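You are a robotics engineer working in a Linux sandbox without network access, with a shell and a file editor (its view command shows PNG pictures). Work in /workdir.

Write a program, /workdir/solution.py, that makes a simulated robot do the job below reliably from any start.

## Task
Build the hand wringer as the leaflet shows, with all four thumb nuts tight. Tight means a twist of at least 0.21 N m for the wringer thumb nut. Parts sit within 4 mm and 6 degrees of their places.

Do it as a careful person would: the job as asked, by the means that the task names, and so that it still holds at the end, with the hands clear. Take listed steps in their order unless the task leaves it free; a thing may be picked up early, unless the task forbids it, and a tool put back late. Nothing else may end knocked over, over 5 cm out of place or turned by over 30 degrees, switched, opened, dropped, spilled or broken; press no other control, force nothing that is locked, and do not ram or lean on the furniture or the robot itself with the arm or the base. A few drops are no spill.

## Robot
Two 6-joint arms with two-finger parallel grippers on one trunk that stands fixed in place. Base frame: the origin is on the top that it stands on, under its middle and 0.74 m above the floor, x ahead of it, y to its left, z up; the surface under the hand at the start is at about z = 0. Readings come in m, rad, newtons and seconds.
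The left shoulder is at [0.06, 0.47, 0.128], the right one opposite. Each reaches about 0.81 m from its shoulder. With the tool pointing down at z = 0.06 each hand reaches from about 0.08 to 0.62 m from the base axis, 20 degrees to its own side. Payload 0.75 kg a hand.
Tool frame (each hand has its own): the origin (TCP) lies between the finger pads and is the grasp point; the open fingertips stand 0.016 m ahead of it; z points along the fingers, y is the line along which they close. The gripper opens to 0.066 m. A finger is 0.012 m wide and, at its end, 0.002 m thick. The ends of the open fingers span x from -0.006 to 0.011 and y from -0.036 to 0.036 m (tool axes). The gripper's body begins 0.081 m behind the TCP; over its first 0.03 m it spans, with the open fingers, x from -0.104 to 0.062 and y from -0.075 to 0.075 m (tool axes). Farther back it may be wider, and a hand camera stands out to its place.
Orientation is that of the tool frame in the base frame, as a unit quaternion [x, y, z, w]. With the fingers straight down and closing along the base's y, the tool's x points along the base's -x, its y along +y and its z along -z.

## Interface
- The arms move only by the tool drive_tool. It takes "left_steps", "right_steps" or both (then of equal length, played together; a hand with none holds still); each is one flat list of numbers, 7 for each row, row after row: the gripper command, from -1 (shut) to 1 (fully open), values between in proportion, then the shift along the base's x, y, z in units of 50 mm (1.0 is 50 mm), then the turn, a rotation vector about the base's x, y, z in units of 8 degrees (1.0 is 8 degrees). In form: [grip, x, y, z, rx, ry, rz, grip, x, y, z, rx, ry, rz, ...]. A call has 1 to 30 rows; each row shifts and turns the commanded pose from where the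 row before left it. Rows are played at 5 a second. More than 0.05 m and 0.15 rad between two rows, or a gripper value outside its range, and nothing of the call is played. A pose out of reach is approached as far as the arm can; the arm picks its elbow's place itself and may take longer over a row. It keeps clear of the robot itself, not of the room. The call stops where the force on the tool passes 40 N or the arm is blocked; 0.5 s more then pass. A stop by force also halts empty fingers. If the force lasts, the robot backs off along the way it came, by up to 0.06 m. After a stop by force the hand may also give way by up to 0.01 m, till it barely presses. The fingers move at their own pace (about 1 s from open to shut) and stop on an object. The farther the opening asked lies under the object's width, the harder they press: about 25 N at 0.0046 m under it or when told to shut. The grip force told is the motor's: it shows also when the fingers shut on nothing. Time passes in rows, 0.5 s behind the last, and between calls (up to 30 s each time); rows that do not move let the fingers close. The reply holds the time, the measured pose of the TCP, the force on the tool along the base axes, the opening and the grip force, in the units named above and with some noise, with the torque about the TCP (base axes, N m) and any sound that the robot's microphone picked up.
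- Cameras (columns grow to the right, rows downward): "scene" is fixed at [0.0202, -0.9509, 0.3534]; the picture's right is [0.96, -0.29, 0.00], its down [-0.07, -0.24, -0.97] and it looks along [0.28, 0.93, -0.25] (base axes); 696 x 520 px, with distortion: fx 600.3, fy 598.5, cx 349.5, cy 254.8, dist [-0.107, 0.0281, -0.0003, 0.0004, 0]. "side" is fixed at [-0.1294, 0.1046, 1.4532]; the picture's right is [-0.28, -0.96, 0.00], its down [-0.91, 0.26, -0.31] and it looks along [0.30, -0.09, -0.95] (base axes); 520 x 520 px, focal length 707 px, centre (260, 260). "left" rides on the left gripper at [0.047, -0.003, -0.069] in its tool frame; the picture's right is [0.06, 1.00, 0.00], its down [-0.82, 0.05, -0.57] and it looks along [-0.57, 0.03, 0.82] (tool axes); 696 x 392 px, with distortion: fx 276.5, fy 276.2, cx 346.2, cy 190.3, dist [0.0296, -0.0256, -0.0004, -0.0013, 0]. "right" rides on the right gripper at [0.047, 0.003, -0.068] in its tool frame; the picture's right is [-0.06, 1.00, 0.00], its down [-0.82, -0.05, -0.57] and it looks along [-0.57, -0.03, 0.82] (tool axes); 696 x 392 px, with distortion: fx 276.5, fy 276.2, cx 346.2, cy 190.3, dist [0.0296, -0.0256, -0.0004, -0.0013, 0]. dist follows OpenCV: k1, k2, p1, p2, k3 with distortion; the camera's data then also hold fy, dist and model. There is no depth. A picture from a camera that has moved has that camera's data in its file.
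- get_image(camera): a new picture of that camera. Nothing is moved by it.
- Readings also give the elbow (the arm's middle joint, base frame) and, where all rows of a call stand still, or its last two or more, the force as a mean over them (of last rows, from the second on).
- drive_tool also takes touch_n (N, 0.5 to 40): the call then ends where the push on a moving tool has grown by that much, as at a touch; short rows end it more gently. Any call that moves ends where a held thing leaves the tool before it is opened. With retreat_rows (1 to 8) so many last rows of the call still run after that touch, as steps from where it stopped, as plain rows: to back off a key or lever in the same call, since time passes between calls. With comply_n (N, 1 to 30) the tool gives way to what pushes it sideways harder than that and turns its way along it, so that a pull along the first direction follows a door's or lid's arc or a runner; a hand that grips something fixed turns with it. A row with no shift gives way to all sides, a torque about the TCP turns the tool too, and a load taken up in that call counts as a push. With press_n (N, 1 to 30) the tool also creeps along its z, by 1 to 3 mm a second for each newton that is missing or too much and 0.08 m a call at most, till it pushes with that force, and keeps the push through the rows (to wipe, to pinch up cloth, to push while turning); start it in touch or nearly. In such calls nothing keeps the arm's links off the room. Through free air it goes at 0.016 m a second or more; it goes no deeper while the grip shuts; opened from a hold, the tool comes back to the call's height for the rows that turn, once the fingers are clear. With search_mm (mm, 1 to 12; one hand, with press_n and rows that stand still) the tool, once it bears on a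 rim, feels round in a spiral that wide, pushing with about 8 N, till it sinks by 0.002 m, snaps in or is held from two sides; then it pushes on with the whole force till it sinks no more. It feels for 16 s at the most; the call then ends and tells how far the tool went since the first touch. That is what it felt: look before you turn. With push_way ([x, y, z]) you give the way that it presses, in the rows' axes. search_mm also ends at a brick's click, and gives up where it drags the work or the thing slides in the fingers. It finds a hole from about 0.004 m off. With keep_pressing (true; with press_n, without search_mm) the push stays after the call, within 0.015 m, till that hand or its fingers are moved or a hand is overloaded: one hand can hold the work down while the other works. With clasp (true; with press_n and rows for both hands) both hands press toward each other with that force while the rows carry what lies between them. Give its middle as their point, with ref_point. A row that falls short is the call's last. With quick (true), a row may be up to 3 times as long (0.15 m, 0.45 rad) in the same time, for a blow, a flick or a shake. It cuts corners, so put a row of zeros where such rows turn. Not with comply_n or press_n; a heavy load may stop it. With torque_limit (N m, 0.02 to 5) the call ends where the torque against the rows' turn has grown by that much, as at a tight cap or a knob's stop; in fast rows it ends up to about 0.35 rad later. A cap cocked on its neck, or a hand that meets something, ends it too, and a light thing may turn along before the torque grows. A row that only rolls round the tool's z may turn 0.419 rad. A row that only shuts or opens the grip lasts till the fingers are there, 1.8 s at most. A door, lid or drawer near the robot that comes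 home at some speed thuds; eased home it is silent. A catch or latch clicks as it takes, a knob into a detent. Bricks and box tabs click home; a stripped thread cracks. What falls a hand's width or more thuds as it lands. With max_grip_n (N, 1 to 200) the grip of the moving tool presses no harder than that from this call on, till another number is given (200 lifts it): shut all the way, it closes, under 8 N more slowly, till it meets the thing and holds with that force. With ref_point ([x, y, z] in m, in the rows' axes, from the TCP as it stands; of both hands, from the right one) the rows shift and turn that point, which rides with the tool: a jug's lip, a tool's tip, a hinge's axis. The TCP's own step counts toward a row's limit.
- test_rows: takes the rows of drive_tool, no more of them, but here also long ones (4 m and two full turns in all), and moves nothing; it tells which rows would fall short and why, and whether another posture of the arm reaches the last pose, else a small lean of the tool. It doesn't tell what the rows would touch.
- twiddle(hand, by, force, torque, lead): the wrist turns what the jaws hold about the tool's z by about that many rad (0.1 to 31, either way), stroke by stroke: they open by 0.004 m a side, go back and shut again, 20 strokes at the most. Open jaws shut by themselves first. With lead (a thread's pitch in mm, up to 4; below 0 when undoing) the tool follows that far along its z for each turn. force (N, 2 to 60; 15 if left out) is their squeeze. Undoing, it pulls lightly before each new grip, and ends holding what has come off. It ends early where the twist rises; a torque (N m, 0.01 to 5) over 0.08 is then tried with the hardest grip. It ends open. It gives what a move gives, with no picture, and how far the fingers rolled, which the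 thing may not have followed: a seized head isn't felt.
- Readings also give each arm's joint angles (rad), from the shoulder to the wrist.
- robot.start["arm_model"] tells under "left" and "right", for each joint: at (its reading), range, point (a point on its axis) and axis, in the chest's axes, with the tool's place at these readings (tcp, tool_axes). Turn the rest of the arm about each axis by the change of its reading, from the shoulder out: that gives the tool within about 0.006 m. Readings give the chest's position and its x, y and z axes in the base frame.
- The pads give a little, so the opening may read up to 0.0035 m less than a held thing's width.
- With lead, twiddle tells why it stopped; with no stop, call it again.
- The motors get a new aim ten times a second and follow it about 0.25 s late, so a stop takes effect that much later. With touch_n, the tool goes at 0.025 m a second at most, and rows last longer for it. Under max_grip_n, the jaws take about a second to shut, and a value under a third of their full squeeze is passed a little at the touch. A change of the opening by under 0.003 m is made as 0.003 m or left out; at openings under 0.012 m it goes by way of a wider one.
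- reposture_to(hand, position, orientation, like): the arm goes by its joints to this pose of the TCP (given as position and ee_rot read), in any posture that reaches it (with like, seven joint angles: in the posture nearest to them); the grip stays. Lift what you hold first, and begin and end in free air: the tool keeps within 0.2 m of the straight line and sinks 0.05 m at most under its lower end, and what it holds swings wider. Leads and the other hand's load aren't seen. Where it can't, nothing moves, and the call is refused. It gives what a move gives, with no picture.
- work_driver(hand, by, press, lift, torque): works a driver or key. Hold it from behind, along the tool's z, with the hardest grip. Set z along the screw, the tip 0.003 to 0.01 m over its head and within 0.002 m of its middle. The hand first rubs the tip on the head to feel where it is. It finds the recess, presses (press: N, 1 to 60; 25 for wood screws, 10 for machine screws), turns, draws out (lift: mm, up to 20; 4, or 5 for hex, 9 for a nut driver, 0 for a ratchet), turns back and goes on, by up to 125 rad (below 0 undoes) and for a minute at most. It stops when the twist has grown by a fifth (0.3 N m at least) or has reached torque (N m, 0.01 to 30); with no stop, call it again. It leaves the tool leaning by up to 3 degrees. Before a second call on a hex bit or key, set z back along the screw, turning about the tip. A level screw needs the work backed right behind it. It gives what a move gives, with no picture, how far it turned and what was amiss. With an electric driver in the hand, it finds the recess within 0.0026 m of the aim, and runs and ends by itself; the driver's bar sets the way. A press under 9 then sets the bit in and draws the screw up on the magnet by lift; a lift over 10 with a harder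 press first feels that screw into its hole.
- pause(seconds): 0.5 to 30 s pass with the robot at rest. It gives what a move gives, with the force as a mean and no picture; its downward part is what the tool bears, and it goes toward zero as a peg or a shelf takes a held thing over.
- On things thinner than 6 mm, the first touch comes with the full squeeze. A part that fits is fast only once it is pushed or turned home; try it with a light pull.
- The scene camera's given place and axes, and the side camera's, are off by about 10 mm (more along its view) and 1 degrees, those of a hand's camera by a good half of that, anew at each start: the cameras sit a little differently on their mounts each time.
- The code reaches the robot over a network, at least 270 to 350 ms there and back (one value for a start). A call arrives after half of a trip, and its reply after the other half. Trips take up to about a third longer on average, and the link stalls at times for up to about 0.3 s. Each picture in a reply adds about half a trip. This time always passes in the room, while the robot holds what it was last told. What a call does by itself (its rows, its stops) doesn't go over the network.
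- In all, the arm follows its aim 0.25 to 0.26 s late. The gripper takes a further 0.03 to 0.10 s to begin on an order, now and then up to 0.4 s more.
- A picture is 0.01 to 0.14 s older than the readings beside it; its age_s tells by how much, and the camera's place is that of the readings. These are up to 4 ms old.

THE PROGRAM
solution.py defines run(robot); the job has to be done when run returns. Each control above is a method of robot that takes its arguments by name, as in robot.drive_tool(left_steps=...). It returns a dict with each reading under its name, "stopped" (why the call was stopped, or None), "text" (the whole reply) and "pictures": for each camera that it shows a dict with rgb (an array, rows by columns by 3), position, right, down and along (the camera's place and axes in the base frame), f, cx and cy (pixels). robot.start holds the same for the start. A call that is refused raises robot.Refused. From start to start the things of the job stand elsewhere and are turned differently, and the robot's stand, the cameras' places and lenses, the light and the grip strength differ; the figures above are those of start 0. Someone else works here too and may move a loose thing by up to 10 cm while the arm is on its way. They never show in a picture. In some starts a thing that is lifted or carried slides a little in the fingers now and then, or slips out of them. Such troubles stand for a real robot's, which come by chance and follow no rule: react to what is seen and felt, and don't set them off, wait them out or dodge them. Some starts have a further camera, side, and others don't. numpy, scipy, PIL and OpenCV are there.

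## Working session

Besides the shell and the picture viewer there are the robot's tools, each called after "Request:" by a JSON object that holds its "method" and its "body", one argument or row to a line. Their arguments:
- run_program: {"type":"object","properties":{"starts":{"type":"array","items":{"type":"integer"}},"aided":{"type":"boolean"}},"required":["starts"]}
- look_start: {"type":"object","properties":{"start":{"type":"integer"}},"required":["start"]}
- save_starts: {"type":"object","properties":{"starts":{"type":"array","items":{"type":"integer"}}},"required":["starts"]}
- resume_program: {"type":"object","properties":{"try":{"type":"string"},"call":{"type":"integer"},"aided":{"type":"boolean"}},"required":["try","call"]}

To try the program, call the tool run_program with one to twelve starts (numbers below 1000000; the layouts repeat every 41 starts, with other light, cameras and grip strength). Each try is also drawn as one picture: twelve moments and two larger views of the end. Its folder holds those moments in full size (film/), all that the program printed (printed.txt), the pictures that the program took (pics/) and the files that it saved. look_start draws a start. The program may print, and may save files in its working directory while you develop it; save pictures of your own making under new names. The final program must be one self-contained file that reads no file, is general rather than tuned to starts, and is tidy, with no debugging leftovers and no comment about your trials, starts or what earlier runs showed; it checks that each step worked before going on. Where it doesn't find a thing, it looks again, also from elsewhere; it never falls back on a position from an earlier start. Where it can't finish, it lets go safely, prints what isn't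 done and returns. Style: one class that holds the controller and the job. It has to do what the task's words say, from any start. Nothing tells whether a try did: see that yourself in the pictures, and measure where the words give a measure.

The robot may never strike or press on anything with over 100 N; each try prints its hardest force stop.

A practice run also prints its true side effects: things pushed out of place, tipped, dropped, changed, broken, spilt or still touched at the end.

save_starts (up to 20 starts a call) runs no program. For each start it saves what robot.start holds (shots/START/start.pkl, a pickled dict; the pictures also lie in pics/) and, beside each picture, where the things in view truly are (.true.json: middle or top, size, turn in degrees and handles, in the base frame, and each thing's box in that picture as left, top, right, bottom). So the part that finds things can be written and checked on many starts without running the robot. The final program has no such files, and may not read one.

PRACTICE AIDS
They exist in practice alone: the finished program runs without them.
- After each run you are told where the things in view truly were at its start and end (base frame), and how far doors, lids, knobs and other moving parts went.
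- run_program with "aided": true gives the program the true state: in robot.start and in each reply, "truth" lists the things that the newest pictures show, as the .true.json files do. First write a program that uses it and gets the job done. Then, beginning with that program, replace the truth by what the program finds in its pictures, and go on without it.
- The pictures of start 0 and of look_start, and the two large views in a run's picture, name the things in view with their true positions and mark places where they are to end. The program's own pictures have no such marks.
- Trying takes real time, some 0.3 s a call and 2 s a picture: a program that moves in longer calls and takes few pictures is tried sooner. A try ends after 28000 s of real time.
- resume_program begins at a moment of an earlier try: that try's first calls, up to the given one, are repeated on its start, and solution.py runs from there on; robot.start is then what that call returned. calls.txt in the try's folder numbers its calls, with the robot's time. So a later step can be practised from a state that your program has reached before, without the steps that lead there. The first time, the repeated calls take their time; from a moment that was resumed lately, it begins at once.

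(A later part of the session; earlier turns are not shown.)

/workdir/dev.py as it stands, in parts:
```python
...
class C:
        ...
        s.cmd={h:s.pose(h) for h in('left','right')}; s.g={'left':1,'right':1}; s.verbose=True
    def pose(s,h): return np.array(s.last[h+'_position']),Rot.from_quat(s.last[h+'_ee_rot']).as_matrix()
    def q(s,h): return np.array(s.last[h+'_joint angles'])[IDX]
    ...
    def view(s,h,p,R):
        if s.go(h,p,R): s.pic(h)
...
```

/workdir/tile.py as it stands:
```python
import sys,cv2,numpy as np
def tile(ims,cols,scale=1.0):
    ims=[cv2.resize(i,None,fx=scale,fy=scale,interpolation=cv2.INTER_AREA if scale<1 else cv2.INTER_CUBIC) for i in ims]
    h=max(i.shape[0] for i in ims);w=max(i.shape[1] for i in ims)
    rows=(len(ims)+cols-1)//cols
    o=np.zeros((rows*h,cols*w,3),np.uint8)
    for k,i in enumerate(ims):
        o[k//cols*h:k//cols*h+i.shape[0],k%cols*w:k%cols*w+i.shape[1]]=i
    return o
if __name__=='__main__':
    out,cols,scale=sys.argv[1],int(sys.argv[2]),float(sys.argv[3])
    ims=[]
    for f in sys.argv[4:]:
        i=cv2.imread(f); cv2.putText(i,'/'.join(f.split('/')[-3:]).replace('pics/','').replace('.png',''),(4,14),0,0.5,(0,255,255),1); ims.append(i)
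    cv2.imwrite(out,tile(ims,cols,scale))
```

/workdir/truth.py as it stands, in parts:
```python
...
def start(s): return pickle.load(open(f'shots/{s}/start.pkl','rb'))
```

View /workdir/v/a.png

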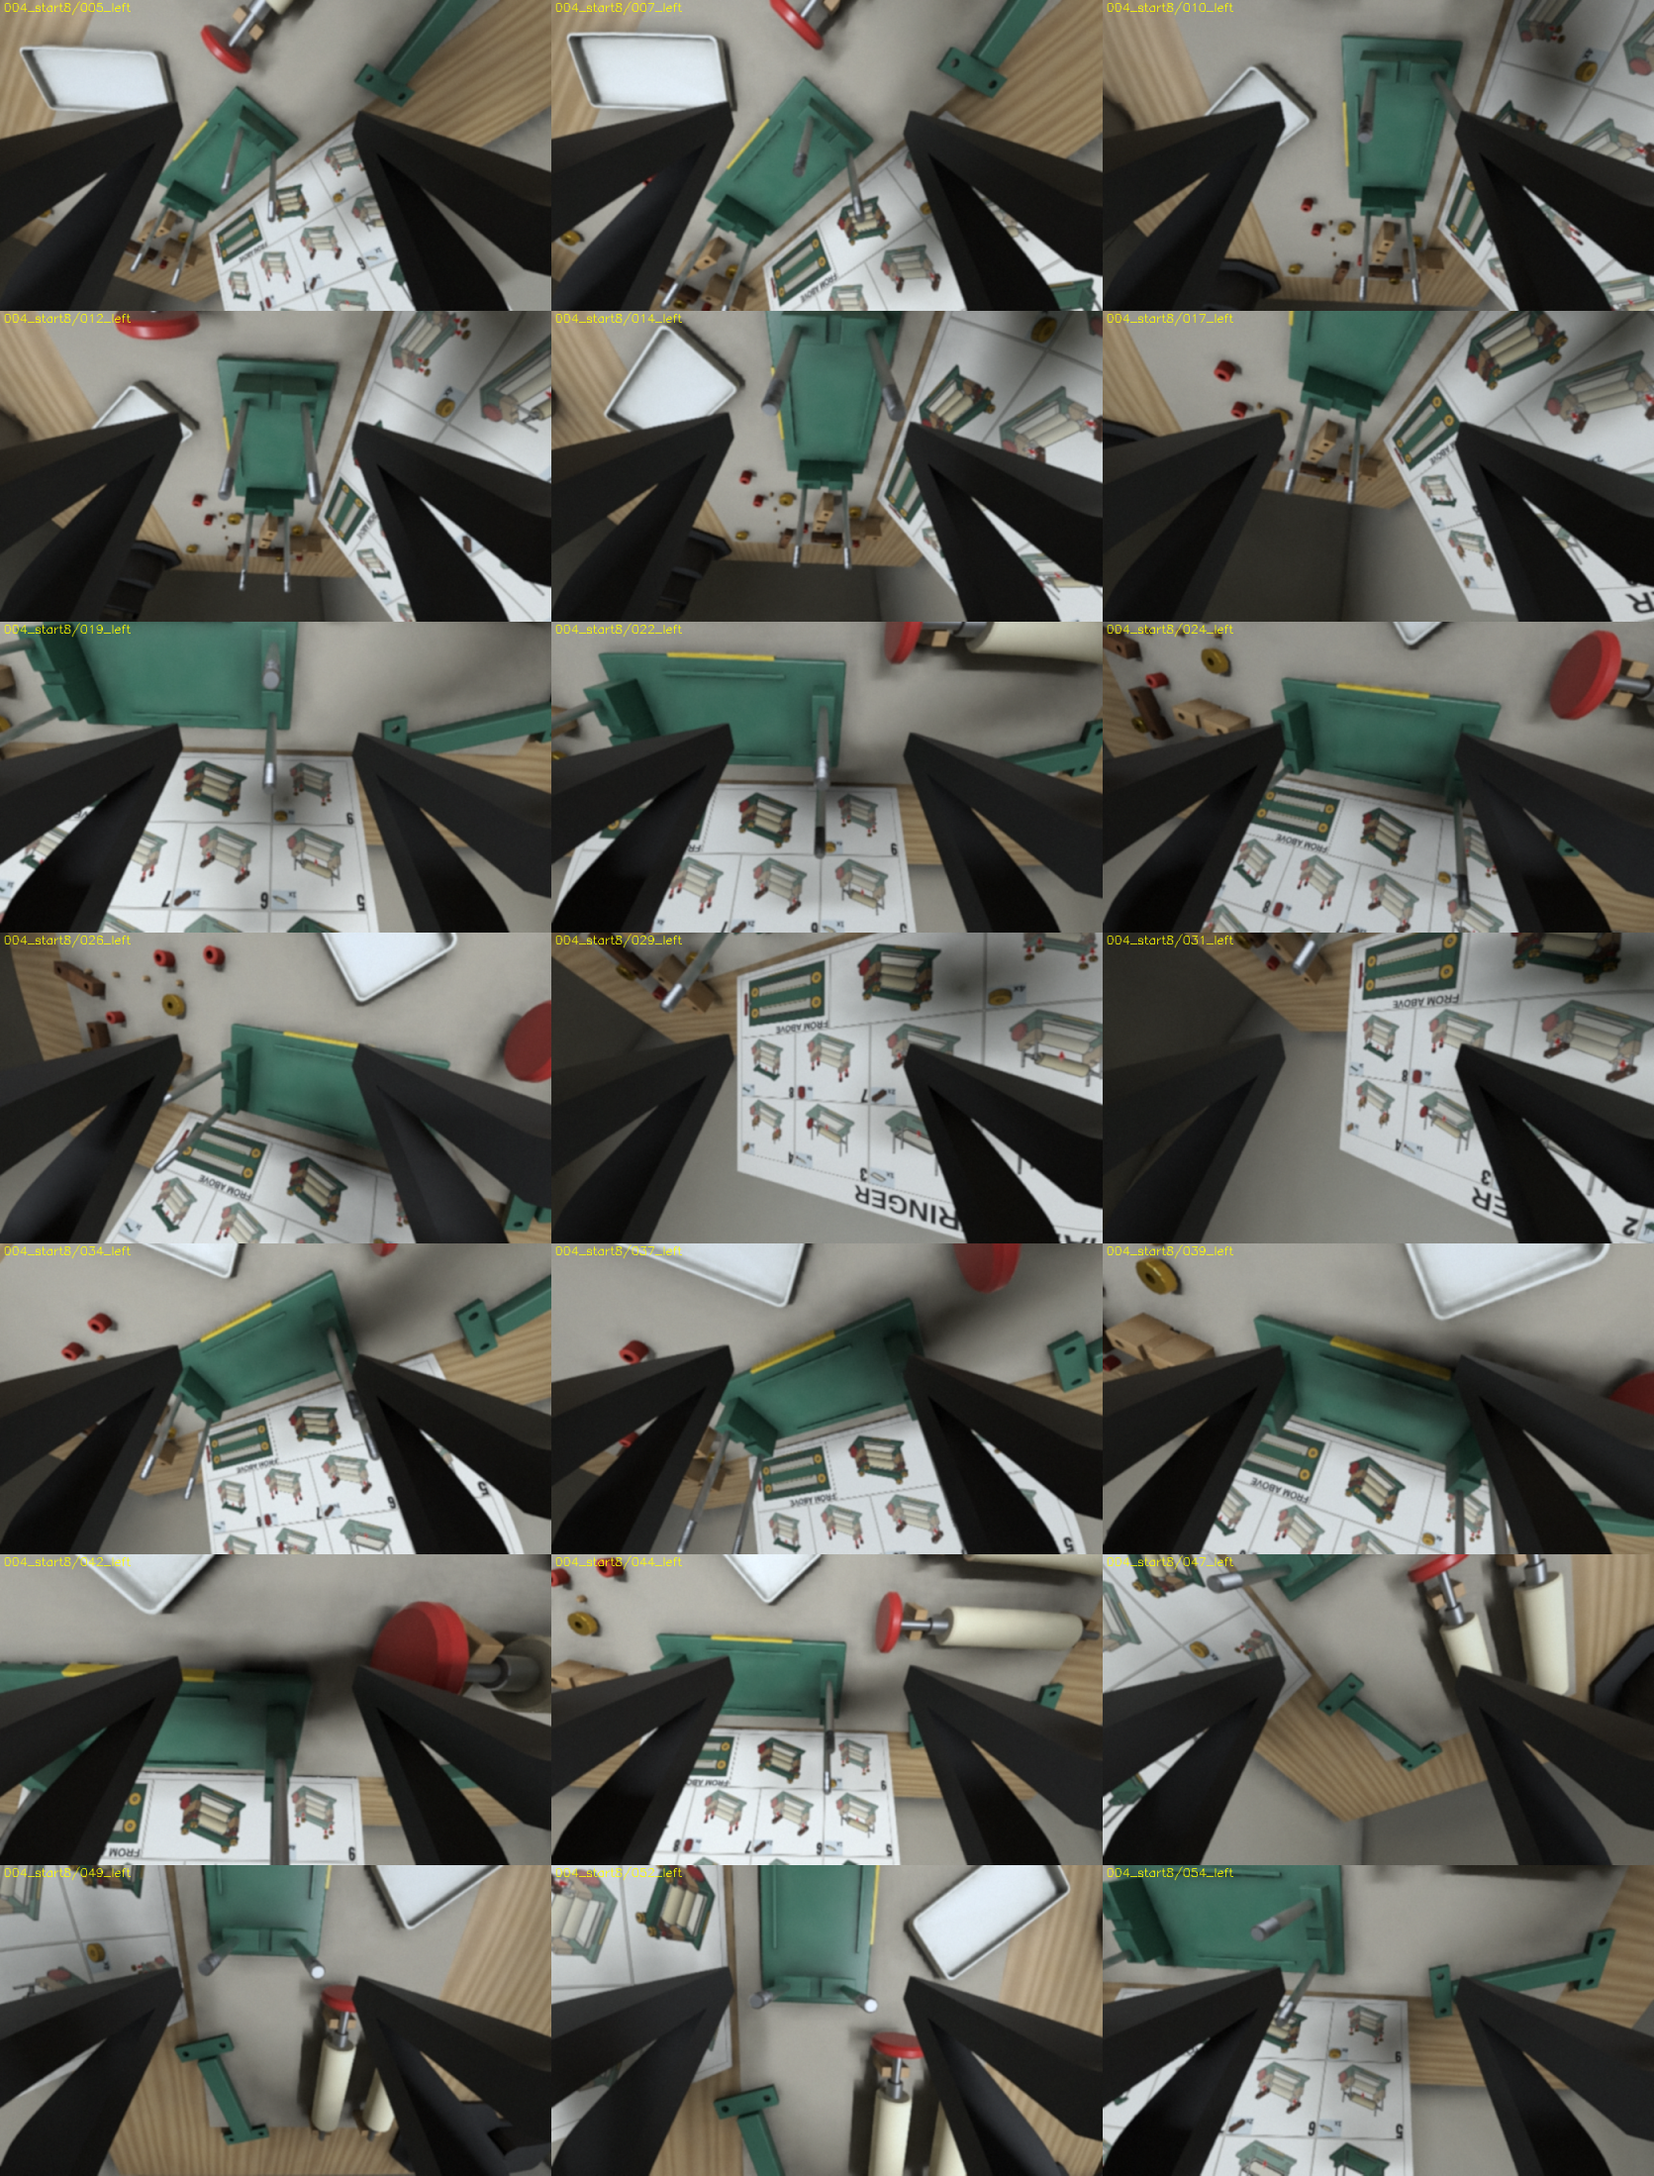

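```bash
cd /workdir; R=runs/004_start8; ls $R/pics/*_right.png | sed 's/.*\///' | tr '\n' ' '; cat > crop.py <<'E'
import sys,cv2,numpy as np
from tile import tile
# out cols scale  file:x0,y0,x1,y1 ...
ims=[]
for a in sys.argv[4:]:
    f,b=a.split(':');x0,y0,x1,y1=map(int,b.split(','))
    i=cv2.imread(f)[y0:y1,x0:x1]
    i=(255*(i/255.)**0.75).astype(np.uint8)
    ims.append(i)
cv2.imwrite(sys.argv[1],tile(ims,int(sys.argv[2]),float(sys.argv[3])))
E
python3 crop.py v/a.png 2 3 $R/pics/014_left.png:230,0,490,330 $R/pics/012_left.png:230,40,490,370 $R/pics/017_left.png:200,0,460,260  $R/pics/052_left.png:200,0,460,260
```

```text
000_right.png 074_right.png 076_right.png 079_right.png 081_right.png 083_right.png 086_right.png 088_right.png 091_right.png 093_right.png 095_right.png 098_right.png 100_right.png 102_right.png 105_right.png 107_right.png 109_right.png 112_right.png 114_right.png 116_right.png 119_right.png 121_right.png 124_right.png 126_right.png 128_right.png 130_right.png 133_right.png 135_right.png 138_right.png 
```

View /workdir/v/a.png

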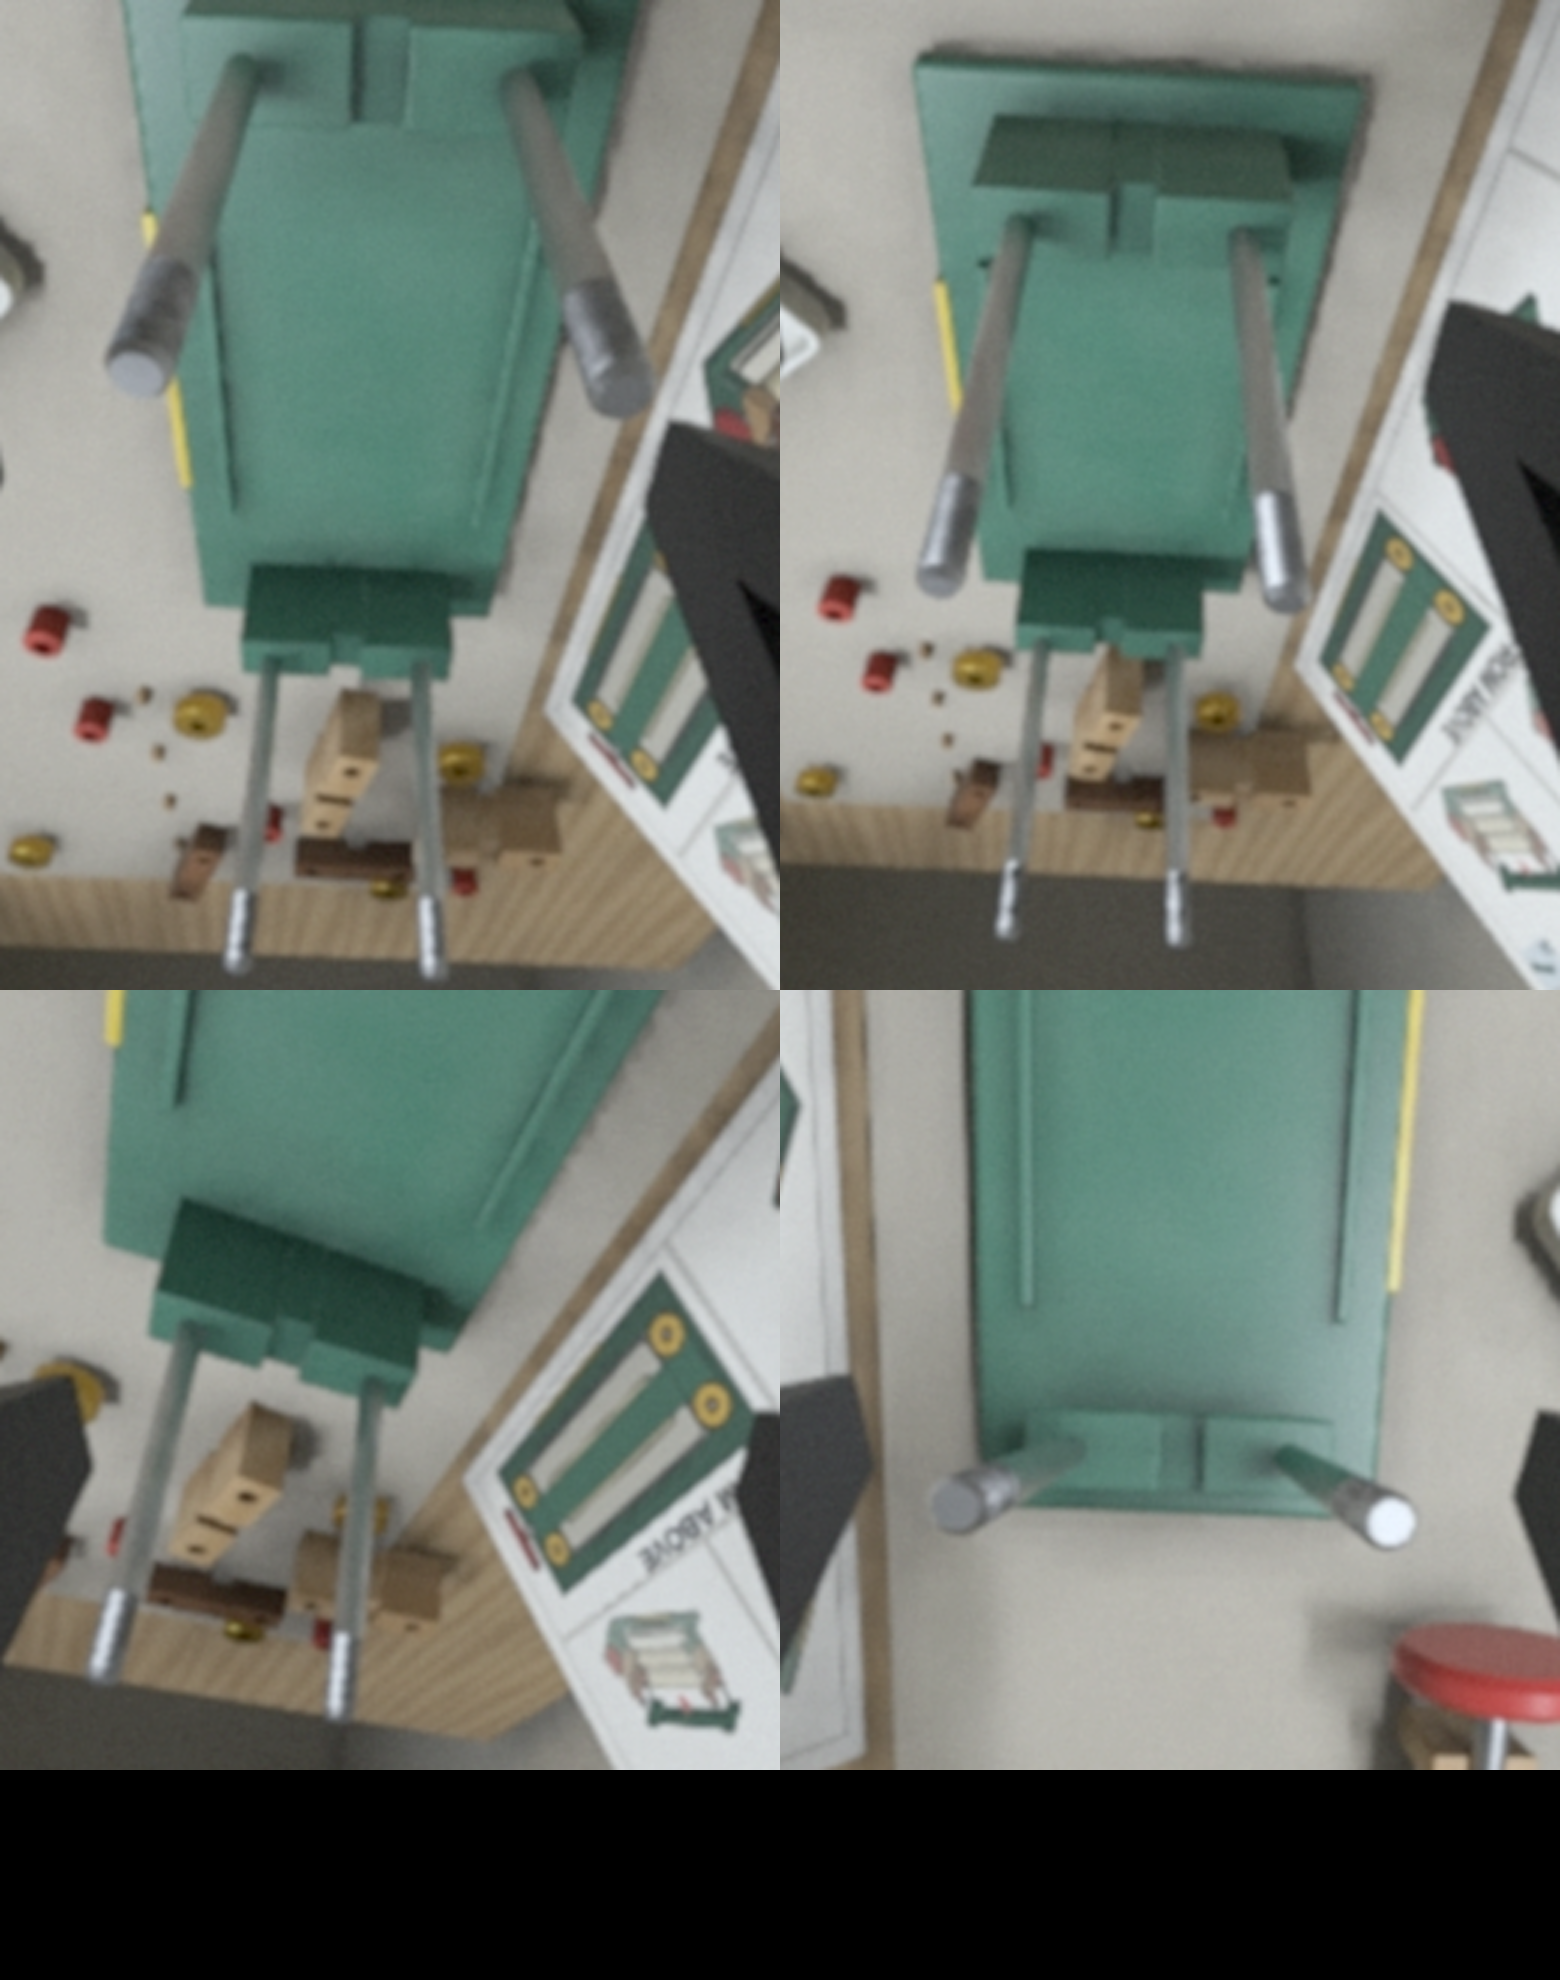

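```bash
cd /workdir; R=runs/003_start0; python3 crop.py v/a.png 3 4 $R/pics/005_left.png:260,140,390,360 $R/pics/012_left.png:180,290,320,392 $R/pics/041_right.png:230,160,400,280 $R/pics/050_right.png:160,260,300,380 $R/pics/054_right.png:320,170,430,280 $R/pics/048_right.png:130,60,230,130;  python3 crop.py v/b.png 2 3.5 $R/pics/010_left.png:230,0,460,280 $R/pics/012_left.png:230,0,460,280 $R/pics/035_right.png:350,0,650,140  runs/004_start8/pics/039_left.png:350,0,650,140
```

```text
(no output)
```

View /workdir/v/a.png

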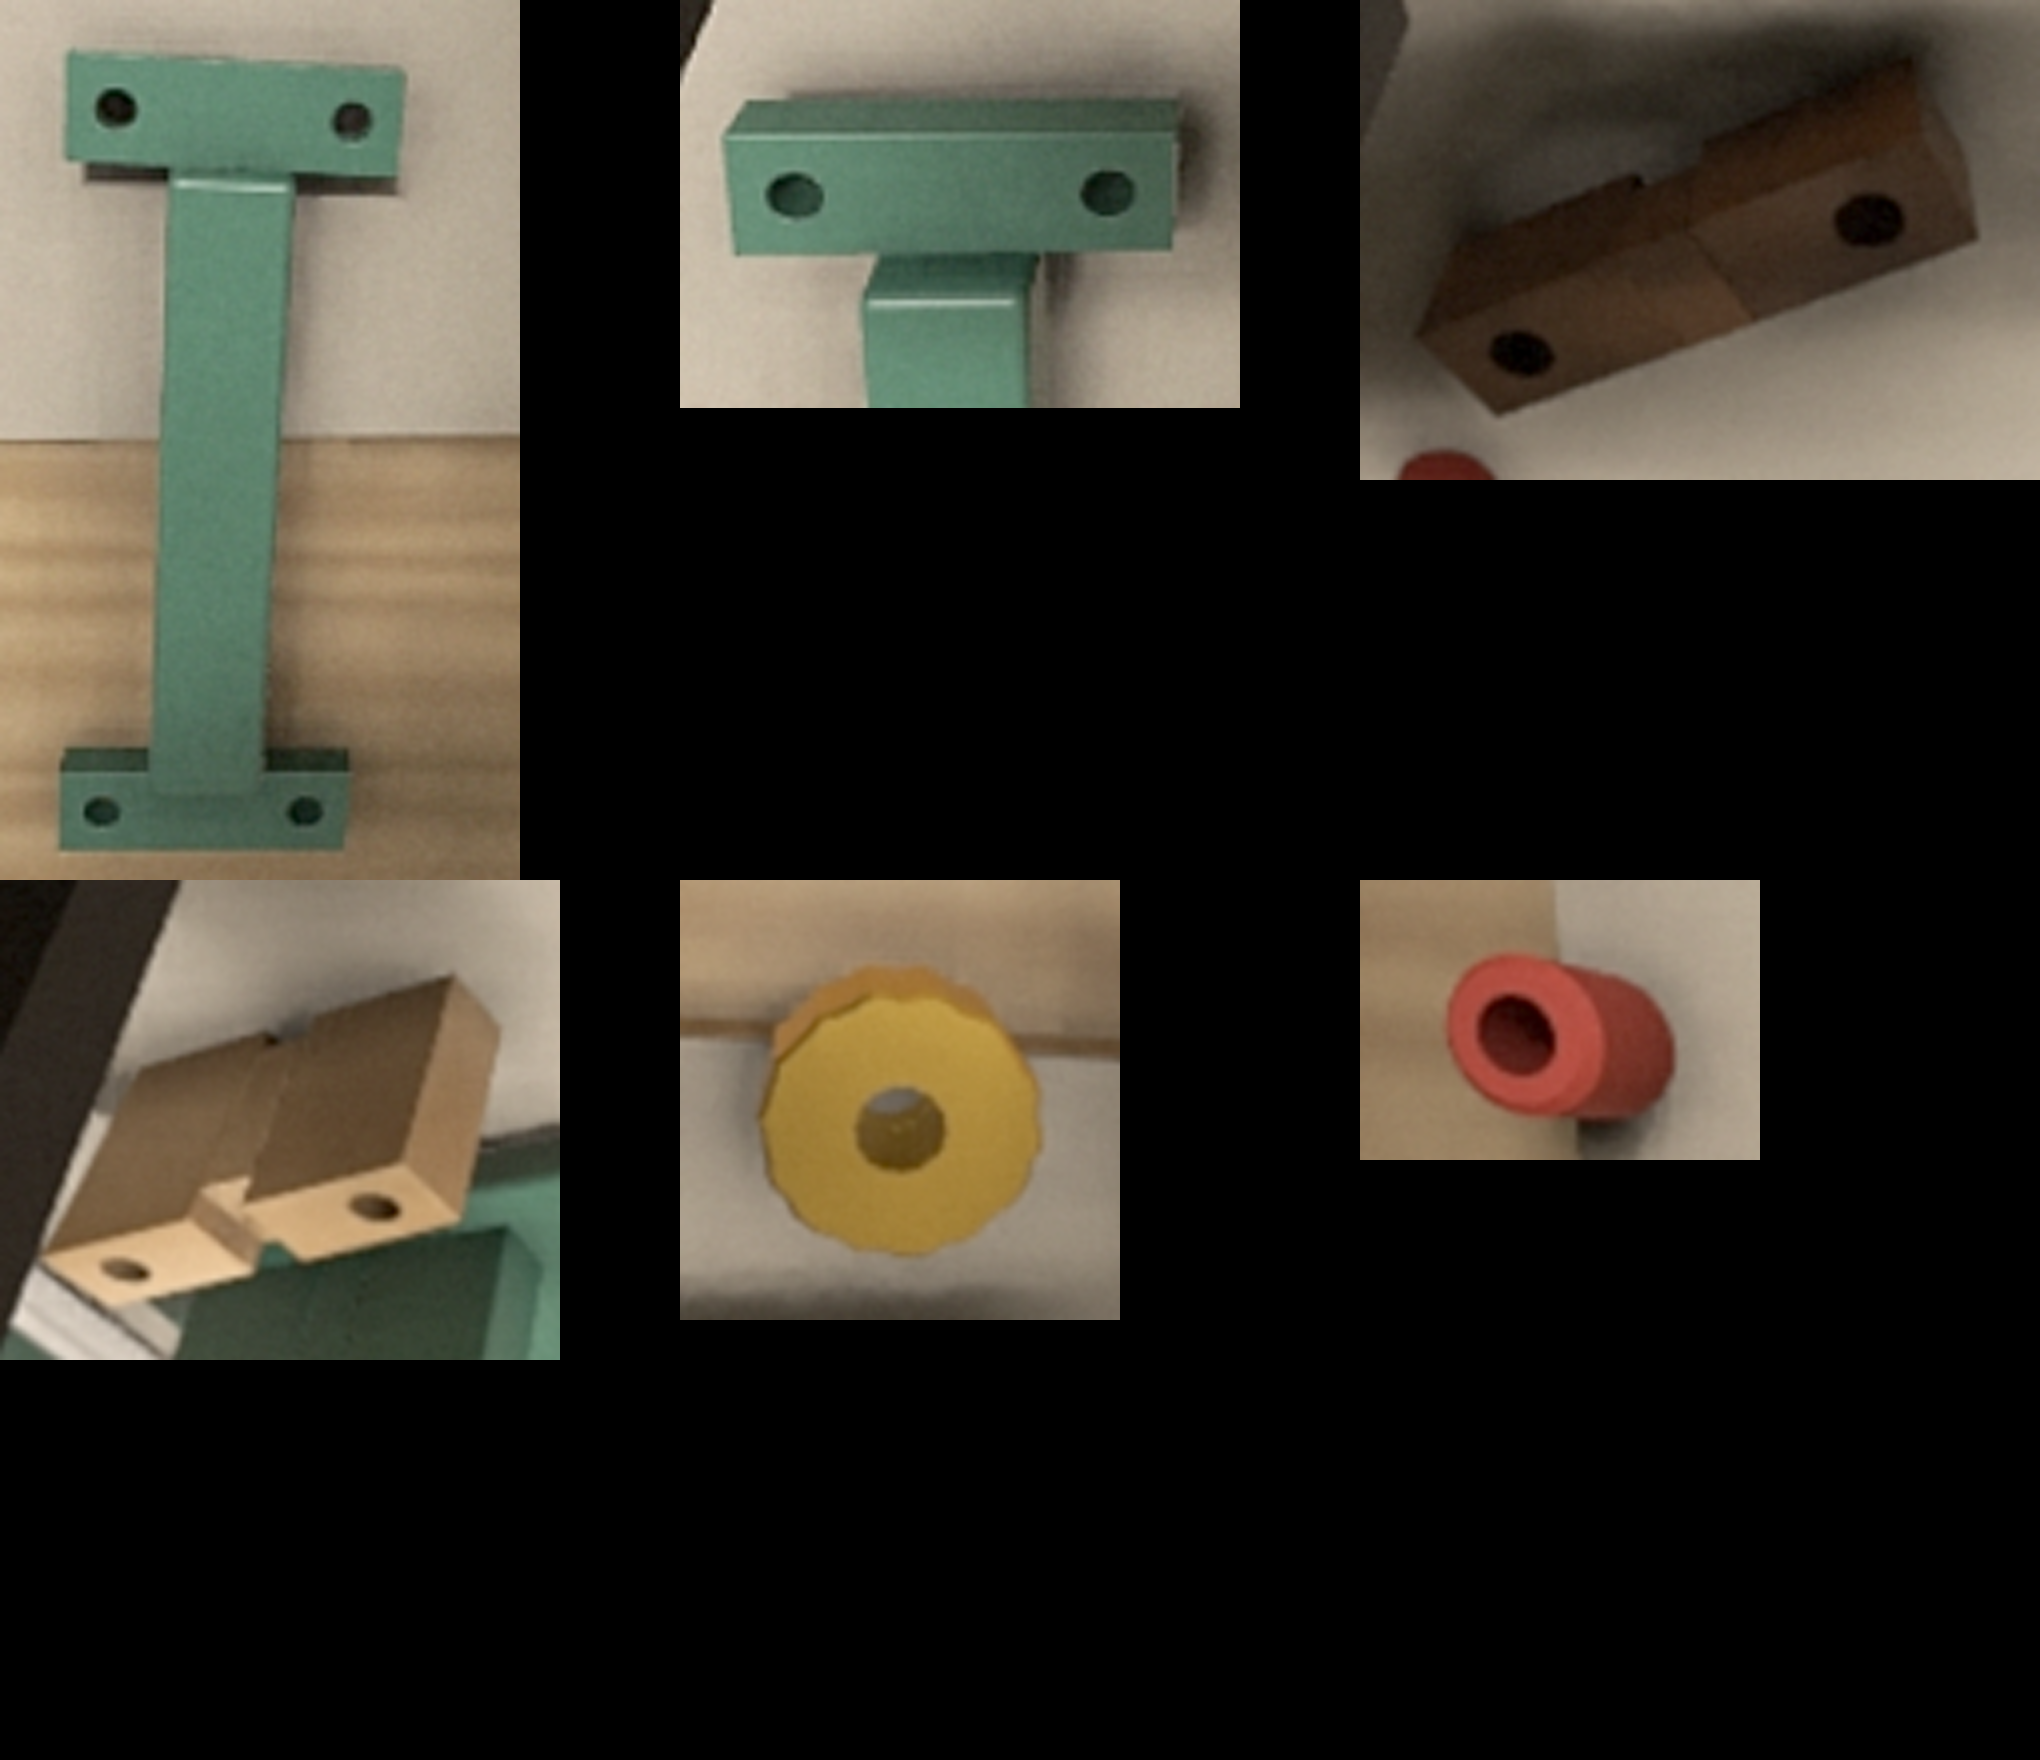

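```bash
cd /workdir; mkdir -p src; cat > src/a_geom.py <<'E'
"""Builds the hand wringer with two arms, guided by the cameras on the hands."""
from types import SimpleNamespace as Record

import cv2
import numpy as np
from scipy.spatial.transform import Rotation

MM = 0.001
X, Y, Z = np.eye(3)


# ---------------------------------------------------------------- rigid motions

def turn(rotvec):
    return cv2.Rodrigues(np.asarray(rotvec, float))[0]


def rotvec_of(matrix):
    return Rotation.from_matrix(matrix[:3, :3]).as_rotvec()


def frame(origin=(0, 0, 0), axes=np.eye(3)):
    pose = np.eye(4)
    pose[:3, :3], pose[:3, 3] = axes, origin
    return pose


def inverse(pose):
    return frame(-pose[:3, :3].T @ pose[:3, 3], pose[:3, :3].T)


def carry(pose, points):
    return np.asarray(points) @ pose[:3, :3].T + pose[:3, 3]


def nudged(pose, step):
    """The pose shifted by step[:3] and turned about its own origin by step[3:], both in the outer axes."""
    return frame(pose[:3, 3] + step[:3], turn(step[3:]) @ pose[:3, :3])


def step_between(start, end):
    return np.r_[end[:3, 3] - start[:3, 3], rotvec_of(end[:3, :3] @ start[:3, :3].T)]


def unit(vector):
    return vector / (np.linalg.norm(vector, axis=-1, keepdims=True) + 1e-12)


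def yawed(degrees):
    return turn(Z * np.radians(degrees))


def heading(vector):
    return np.degrees(np.arctan2(vector[1], vector[0]))


def angle_between(a, b):
    return np.degrees(np.arccos(np.clip(unit(a) @ unit(b), -1, 1)))


def swing(a, b):
    """The smallest rotation that takes direction a to direction b."""
    return turn(unit(np.cross(a, b)) * np.radians(angle_between(a, b)))


E
cat > src/b_shape.py <<'E'
# ---------------------------------------------------------------- shapes made of boxes and cylinders

def inside(shape, points):
    hit = np.zeros(len(points), bool)
    for low, high in shape.boxes:
        hit |= np.all((points > low) & (points < high), axis=1)
    for centre, axis, radius, half in shape.cylinders:
        offset = points - centre
        hit |= (abs(offset[:, axis]) < half) & ((offset ** 2).sum(1) - offset[:, axis] ** 2 < radius ** 2)
    return hit


def make_shape(boxes=(), cylinders=(), holes=(), spacing=3.0):
    """A solid with sample points on its creases; all measures are given in mm.

    A box is (x0, x1, y0, y1, z0, z1), a cylinder (centre, axis, radius, length), a hole's mouth (centre, axis, radius).
    """
    shape = Record(boxes=[np.array(b, float).reshape(3, 2).T * MM for b in boxes],
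                   cylinders=[(np.array(c) * MM, a, r * MM, n * MM / 2) for c, a, r, n in cylinders],
                   spacing=spacing * MM)
    eye, samples = np.eye(3), []

    def add_circle(centre, axis, radius, is_hole):
        count = max(16, int(2 * np.pi * radius / shape.spacing * (1.5 if is_hole else 1)))
        angle = (np.arange(count)[:, None] + 0.5) * 2 * np.pi / count
        out = np.cos(angle) * eye[axis - 2] + np.sin(angle) * eye[axis - 1]
        samples.append((centre + radius * out, np.cross(eye[axis], out), out, np.full(count, is_hole)))

    for corners in shape.boxes:
        for axis in range(3):
            length = corners[1, axis] - corners[0, axis]
            count = max(2, int(round(length / shape.spacing)))
            for i, j in np.ndindex(2, 2):
                points = np.empty((count, 3))
                points[:, axis] = corners[0, axis] + length * (np.arange(count) + 0.5) / count
                points[:, axis - 2], points[:, axis - 1] = corners[i, axis - 2], corners[j, axis - 1]
                samples.append((points, np.tile(eye[axis], (count, 1)), np.tile(eye[axis - 1], (count, 1)),
                                np.zeros(count, bool)))
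    for centre, axis, radius, half in shape.cylinders:
        for side in (-1, 1):
            add_circle(centre + side * half * eye[axis], axis, radius, False)
    for centre, axis, radius in holes:
        add_circle(np.array(centre) * MM, axis, radius * MM, True)
    points, along, across, is_hole = (np.concatenate(part) for part in zip(*samples))
    solid = sum(inside(shape, points + 0.1 * MM * (i * across + j * np.cross(along, across))).astype(int)
                for i in (-1, 1) for j in (-1, 1))
    keep = is_hole | (solid % 2 == 1)
    shape.points, shape.along, shape.is_hole = points[keep], along[keep], is_hole[keep]
    shape.low, shape.high = points.min(0), points.max(0)
    return shape


def blocked(shape, points, eye, grow=-0.15 * MM):
    """Which sight lines from the points to the eye pass through the shape (all in the shape's frame)."""
    ray = eye - points
    ray = np.where(abs(ray) < 1e-9, 1e-9, ray)
    hit = np.zeros(len(points), bool)
    for low, high in shape.boxes:
        a, b = (low - grow - points) / ray, (high + grow - points) / ray
        hit |= np.maximum(np.minimum(a, b).max(1), 0) < np.minimum(np.maximum(a, b).min(1), 1)
    for centre, axis, radius, half in shape.cylinders:
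        offset, flat = points - centre, [axis - 2, axis - 1]
        a, b = (-half - grow - offset[:, axis]) / ray[:, axis], (half + grow - offset[:, axis]) / ray[:, axis]
        square = (ray[:, flat] ** 2).sum(1)
        middle = -(ray[:, flat] * offset[:, flat]).sum(1) / square
        spread = middle ** 2 - ((offset[:, flat] ** 2).sum(1) - (radius + grow) ** 2) / square
        root = np.sqrt(np.maximum(spread, 0))
        enter = np.maximum(np.maximum(np.minimum(a, b), middle - root), 0)
        hit |= (spread > 0) & (enter < np.minimum(np.minimum(np.maximum(a, b), middle + root), 1))
    return hit


def edge_samples(shape, eye):
    """Creases and cylinder outlines as seen from the eye: points, directions, and which lie on a hole's mouth."""
    points, along = [shape.points], [shape.along]
    for centre, axis, radius, half in shape.cylinders:
        direction = np.eye(3)[axis]
        toward = (eye - centre) * (1 - direction)
        cosine = min(1.0, radius / max(np.linalg.norm(toward), 1e-9))
        count = max(2, int(round(2 * half / shape.spacing)))
        line = centre + direction * half * (2 * (np.arange(count)[:, None] + 0.5) / count - 1)
        for side in (-1, 1):
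            out = cosine * unit(toward) + side * np.sqrt(1 - cosine ** 2) * np.cross(direction, unit(toward))
            points.append(line + radius * out)
            along.append(np.tile(direction, (count, 1)))
    points = np.concatenate(points)
    return points, np.concatenate(along), np.r_[shape.is_hole, np.zeros(len(points) - len(shape.points), bool)]


E
cat > src/c_pic.py <<'E'
# ---------------------------------------------------------------- pictures

def make_view(picture):
    """A picture without lens distortion, with the camera's stated pose (x right, y down, z ahead)."""
    focal = np.array([picture['f'], picture.get('fy', picture['f'])])
    centre = np.array([picture['cx'], picture['cy']], float)
    matrix = np.array([[focal[0], 0, centre[0]], [0, focal[1], centre[1]], [0, 0, 1]])
    rgb = np.asarray(picture['rgb'], np.float32)
    size = rgb.shape[1::-1]
    maps = cv2.initUndistortRectifyMap(matrix, np.array(picture.get('dist', [0.0] * 5), float), None, matrix, size,
                                       cv2.CV_32FC1)
    rgb = np.clip(cv2.remap(rgb, *maps, cv2.INTER_CUBIC, borderMode=cv2.BORDER_REPLICATE), 0, 255)
    usable = (maps[0] > 1) & (maps[0] < size[0] - 2) & (maps[1] > 1) & (maps[1] < size[1] - 2)
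    u, _, v = np.linalg.svd(np.c_[picture['right'], picture['down'], picture['along']])
    return Record(rgb=cv2.GaussianBlur(rgb, (0, 0), 0.6), focal=focal, centre=centre, usable=usable,
                  pose=frame(picture['position'], u @ v))


def project(view, points):
    """Pixels of points that are given in the camera's frame."""
    return points[..., :2] / np.maximum(points[..., 2:], 1e-3) * view.focal + view.centre


def sight(view, pixels):
    """Directions in the camera's frame that the pixels look along."""
    flat = (np.asarray(pixels, float) - view.centre) / view.focal
    return np.concatenate([flat, np.ones(flat.shape[:-1] + (1,))], -1)


def sample(image, pixels):
    flat = np.asarray(pixels, np.float32).reshape(-1, 2)
    padded = np.zeros((-(-len(flat) // 1024) * 1024 or 1024, 2), np.float32)
    padded[:len(flat)] = flat
    values = cv2.remap(image, padded.reshape(-1, 1024, 2), None, cv2.INTER_LINEAR, borderMode=cv2.BORDER_REPLICATE)
    return values.reshape(len(padded), -1)[:len(flat)].reshape(np.shape(pixels)[:-1] + image.shape[2:])


def is_usable(view, pixels):
    column, row = np.round(pixels).astype(int).T
    height, width = view.usable.shape
    within = (column >= 0) & (column < width) & (row >= 0) & (row < height)
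    return within & view.usable[np.clip(row, 0, height - 1), np.clip(column, 0, width - 1)]


def visible_edges(view, shape, pose, covers=()):
    """The edge samples of a shape that show in a view; pose and covers (shape, pose) are in the camera's frame."""
    eye = inverse(pose)[:3, 3]
    points, along, is_hole = edge_samples(shape, eye)
    seen = carry(pose, points)
    index = np.flatnonzero((seen[:, 2] > 0.02) & is_usable(view, project(view, seen)))
    index = index[~blocked(shape, points[index], eye)]
    for cover, place in covers:
        back = inverse(place)
        index = index[~blocked(cover, carry(back, seen[index]), back[:3, 3], 0.7 * MM)]
    pixels = project(view, seen[index])
    run = project(view, carry(pose, points[index] + along[index] * 0.1 * MM)) - pixels
    extent = np.linalg.norm(run, axis=1) * shape.spacing / (0.1 * MM)
    return Record(index=index, points=points[index], pixels=pixels, normals=unit(run)[:, ::-1] * (1, -1),
                  weights=np.clip(extent / 4, 0.05, 1), is_hole=is_hole[index])


def contrast_across(view, edges, reach):
    """The colour contrast per pixel along each edge sample's normal, at half-pixel offsets up to reach."""
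    offsets = np.arange(-reach - 1, reach + 1.01, 0.5)
    line = edges.pixels[:, None] + offsets[None, :, None] * edges.normals[:, None]
    aside = edges.normals[:, None, ::-1] * (1.2, -1.2)
    colours = sum(sample(view.rgb, line + k * aside) for k in (-1, 0, 1)) / 3
    change, level = colours[:, 2:] - colours[:, :-2], colours[:, 1:-1]
    level = level + 12
    shade = (change * level).sum(2) / (level ** 2).sum(2)
    tint = np.linalg.norm(change - shade[..., None] * level, axis=2) / np.linalg.norm(level, axis=2)
    strength = np.hypot(shade, 2.5 * tint)
    sharpness = strength * np.linalg.norm(level, axis=2)
    return offsets[1:-1], strength, sharpness


def find_edges(view, edges, reach):
    """For each edge sample the three likeliest edges in the picture: their offsets along the normal and strengths."""
    offsets, strength, sharpness = contrast_across(view, edges, reach)
    before, here, after = sharpness[:, :-2], sharpness[:, 1:-1], sharpness[:, 2:]
    peaks = np.where((here > before) & (here >= after), strength[:, 1:-1], 0)
    exact = offsets[1:-1] + 0.25 * (before - after) / np.minimum(before - 2 * here + after, -1e-9)
    best = np.argsort(-peaks * np.exp(-0.5 * (offsets[1:-1] / reach) ** 2), axis=1)[:, :3]
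    strength = np.take_along_axis(peaks, best, 1)
    edges.offsets = np.where(strength > 0, np.take_along_axis(exact, best, 1), 99)
    edges.strengths = strength ** 2 / (strength ** 2 + 0.06 ** 2)
    return edges


def edge_misfit(view, edges, pose, spread):
    """How far each sample at this pose lies from its likeliest edge, how much that counts, and its slopes by the pose."""
    arm = edges.points @ pose[:3, :3].T
    seen = arm + pose[:3, 3]
    moved = ((project(view, seen) - edges.pixels) * edges.normals).sum(1)
    gaps = edges.offsets - moved[:, None]
    likely = edges.strengths / (1 + (gaps / spread) ** 2) ** 2
    pick = np.arange(len(gaps)), likely.argmax(1)
    scaled = edges.normals * view.focal / seen[:, 2:]
    slope = np.c_[scaled, -(scaled * seen[:, :2]).sum(1) / seen[:, 2]]
    return gaps[pick], likely[pick] * edges.weights, np.c_[slope, np.cross(arm, slope)]


E
cat > vis.py <<'E'
import glob
for f in ('a_geom','b_shape','c_pic'): exec(open('/workdir/src/%s.py'%f).read())
import pickle
np.set_printoptions(precision=3,suppress=True,linewidth=200)
def draw(view,items,scale=2,gamma=0.8):
    im=(255*(view.rgb[...,::-1]/255)**gamma).astype(np.uint8); im=cv2.resize(im,None,fx=scale,fy=scale,interpolation=cv2.INTER_CUBIC)
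    for px,col in items:
        for p in px:
            if abs(p).max()<5000: cv2.circle(im,tuple(int(v) for v in ((p+.5)*scale-.5)*16),12,col,-1,cv2.LINE_AA,4)
    return im
def load(run):
    L=pickle.load(open(glob.glob('/workdir/runs/%s*/log.pkl'%run)[0],'rb')); out=[]; last=None
    for e in L:
        if e[0]=='move': last=e[4]
        if e[0]=='pic':
            v=make_view(e[2]['pictures'][e[1]]); v.hand=e[1]; v.read=last; v.truth=e[2].get('truth'); out.append(v)
    return out
E
cat > t1.py <<'E'
from vis import *
from tile import tile
V=load('004')
ims=[]
for h in('left','right'):
    W=[v for v in V if v.hand==h]
    for v in W[-6:-1]:
        print(v.read[h+'_width'])
        ims.append(draw(v,[],1,0.6))
    v=W[-2]
    T=frame(v.read[h+'_position'],Rotation.from_quat(v.read[h+'_ee_rot']).as_matrix())
    print(inverse(T)@v.pose, v.focal,v.centre)
cv2.imwrite('v/a.png',tile(ims[:6],2))
E
python3 t1.py
```

```text
0.0499
0.033
0.017
0.0
0.0653
[[ 0.06  -0.817 -0.574  0.048]
 [ 0.998  0.049  0.035 -0.004]
 [ 0.    -0.575  0.818 -0.069]
 [ 0.     0.     0.     1.   ]] [276.5 276.2] [346.2 190.3]
0.0499
0.033
0.017
0.0
0.0659
[[-0.059 -0.817 -0.574  0.048]
 [ 0.998 -0.05  -0.032  0.003]
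 [-0.002 -0.575  0.818 -0.068]
 [ 0.     0.     0.     1.   ]] [276.5 276.2] [346.2 190.3]
```

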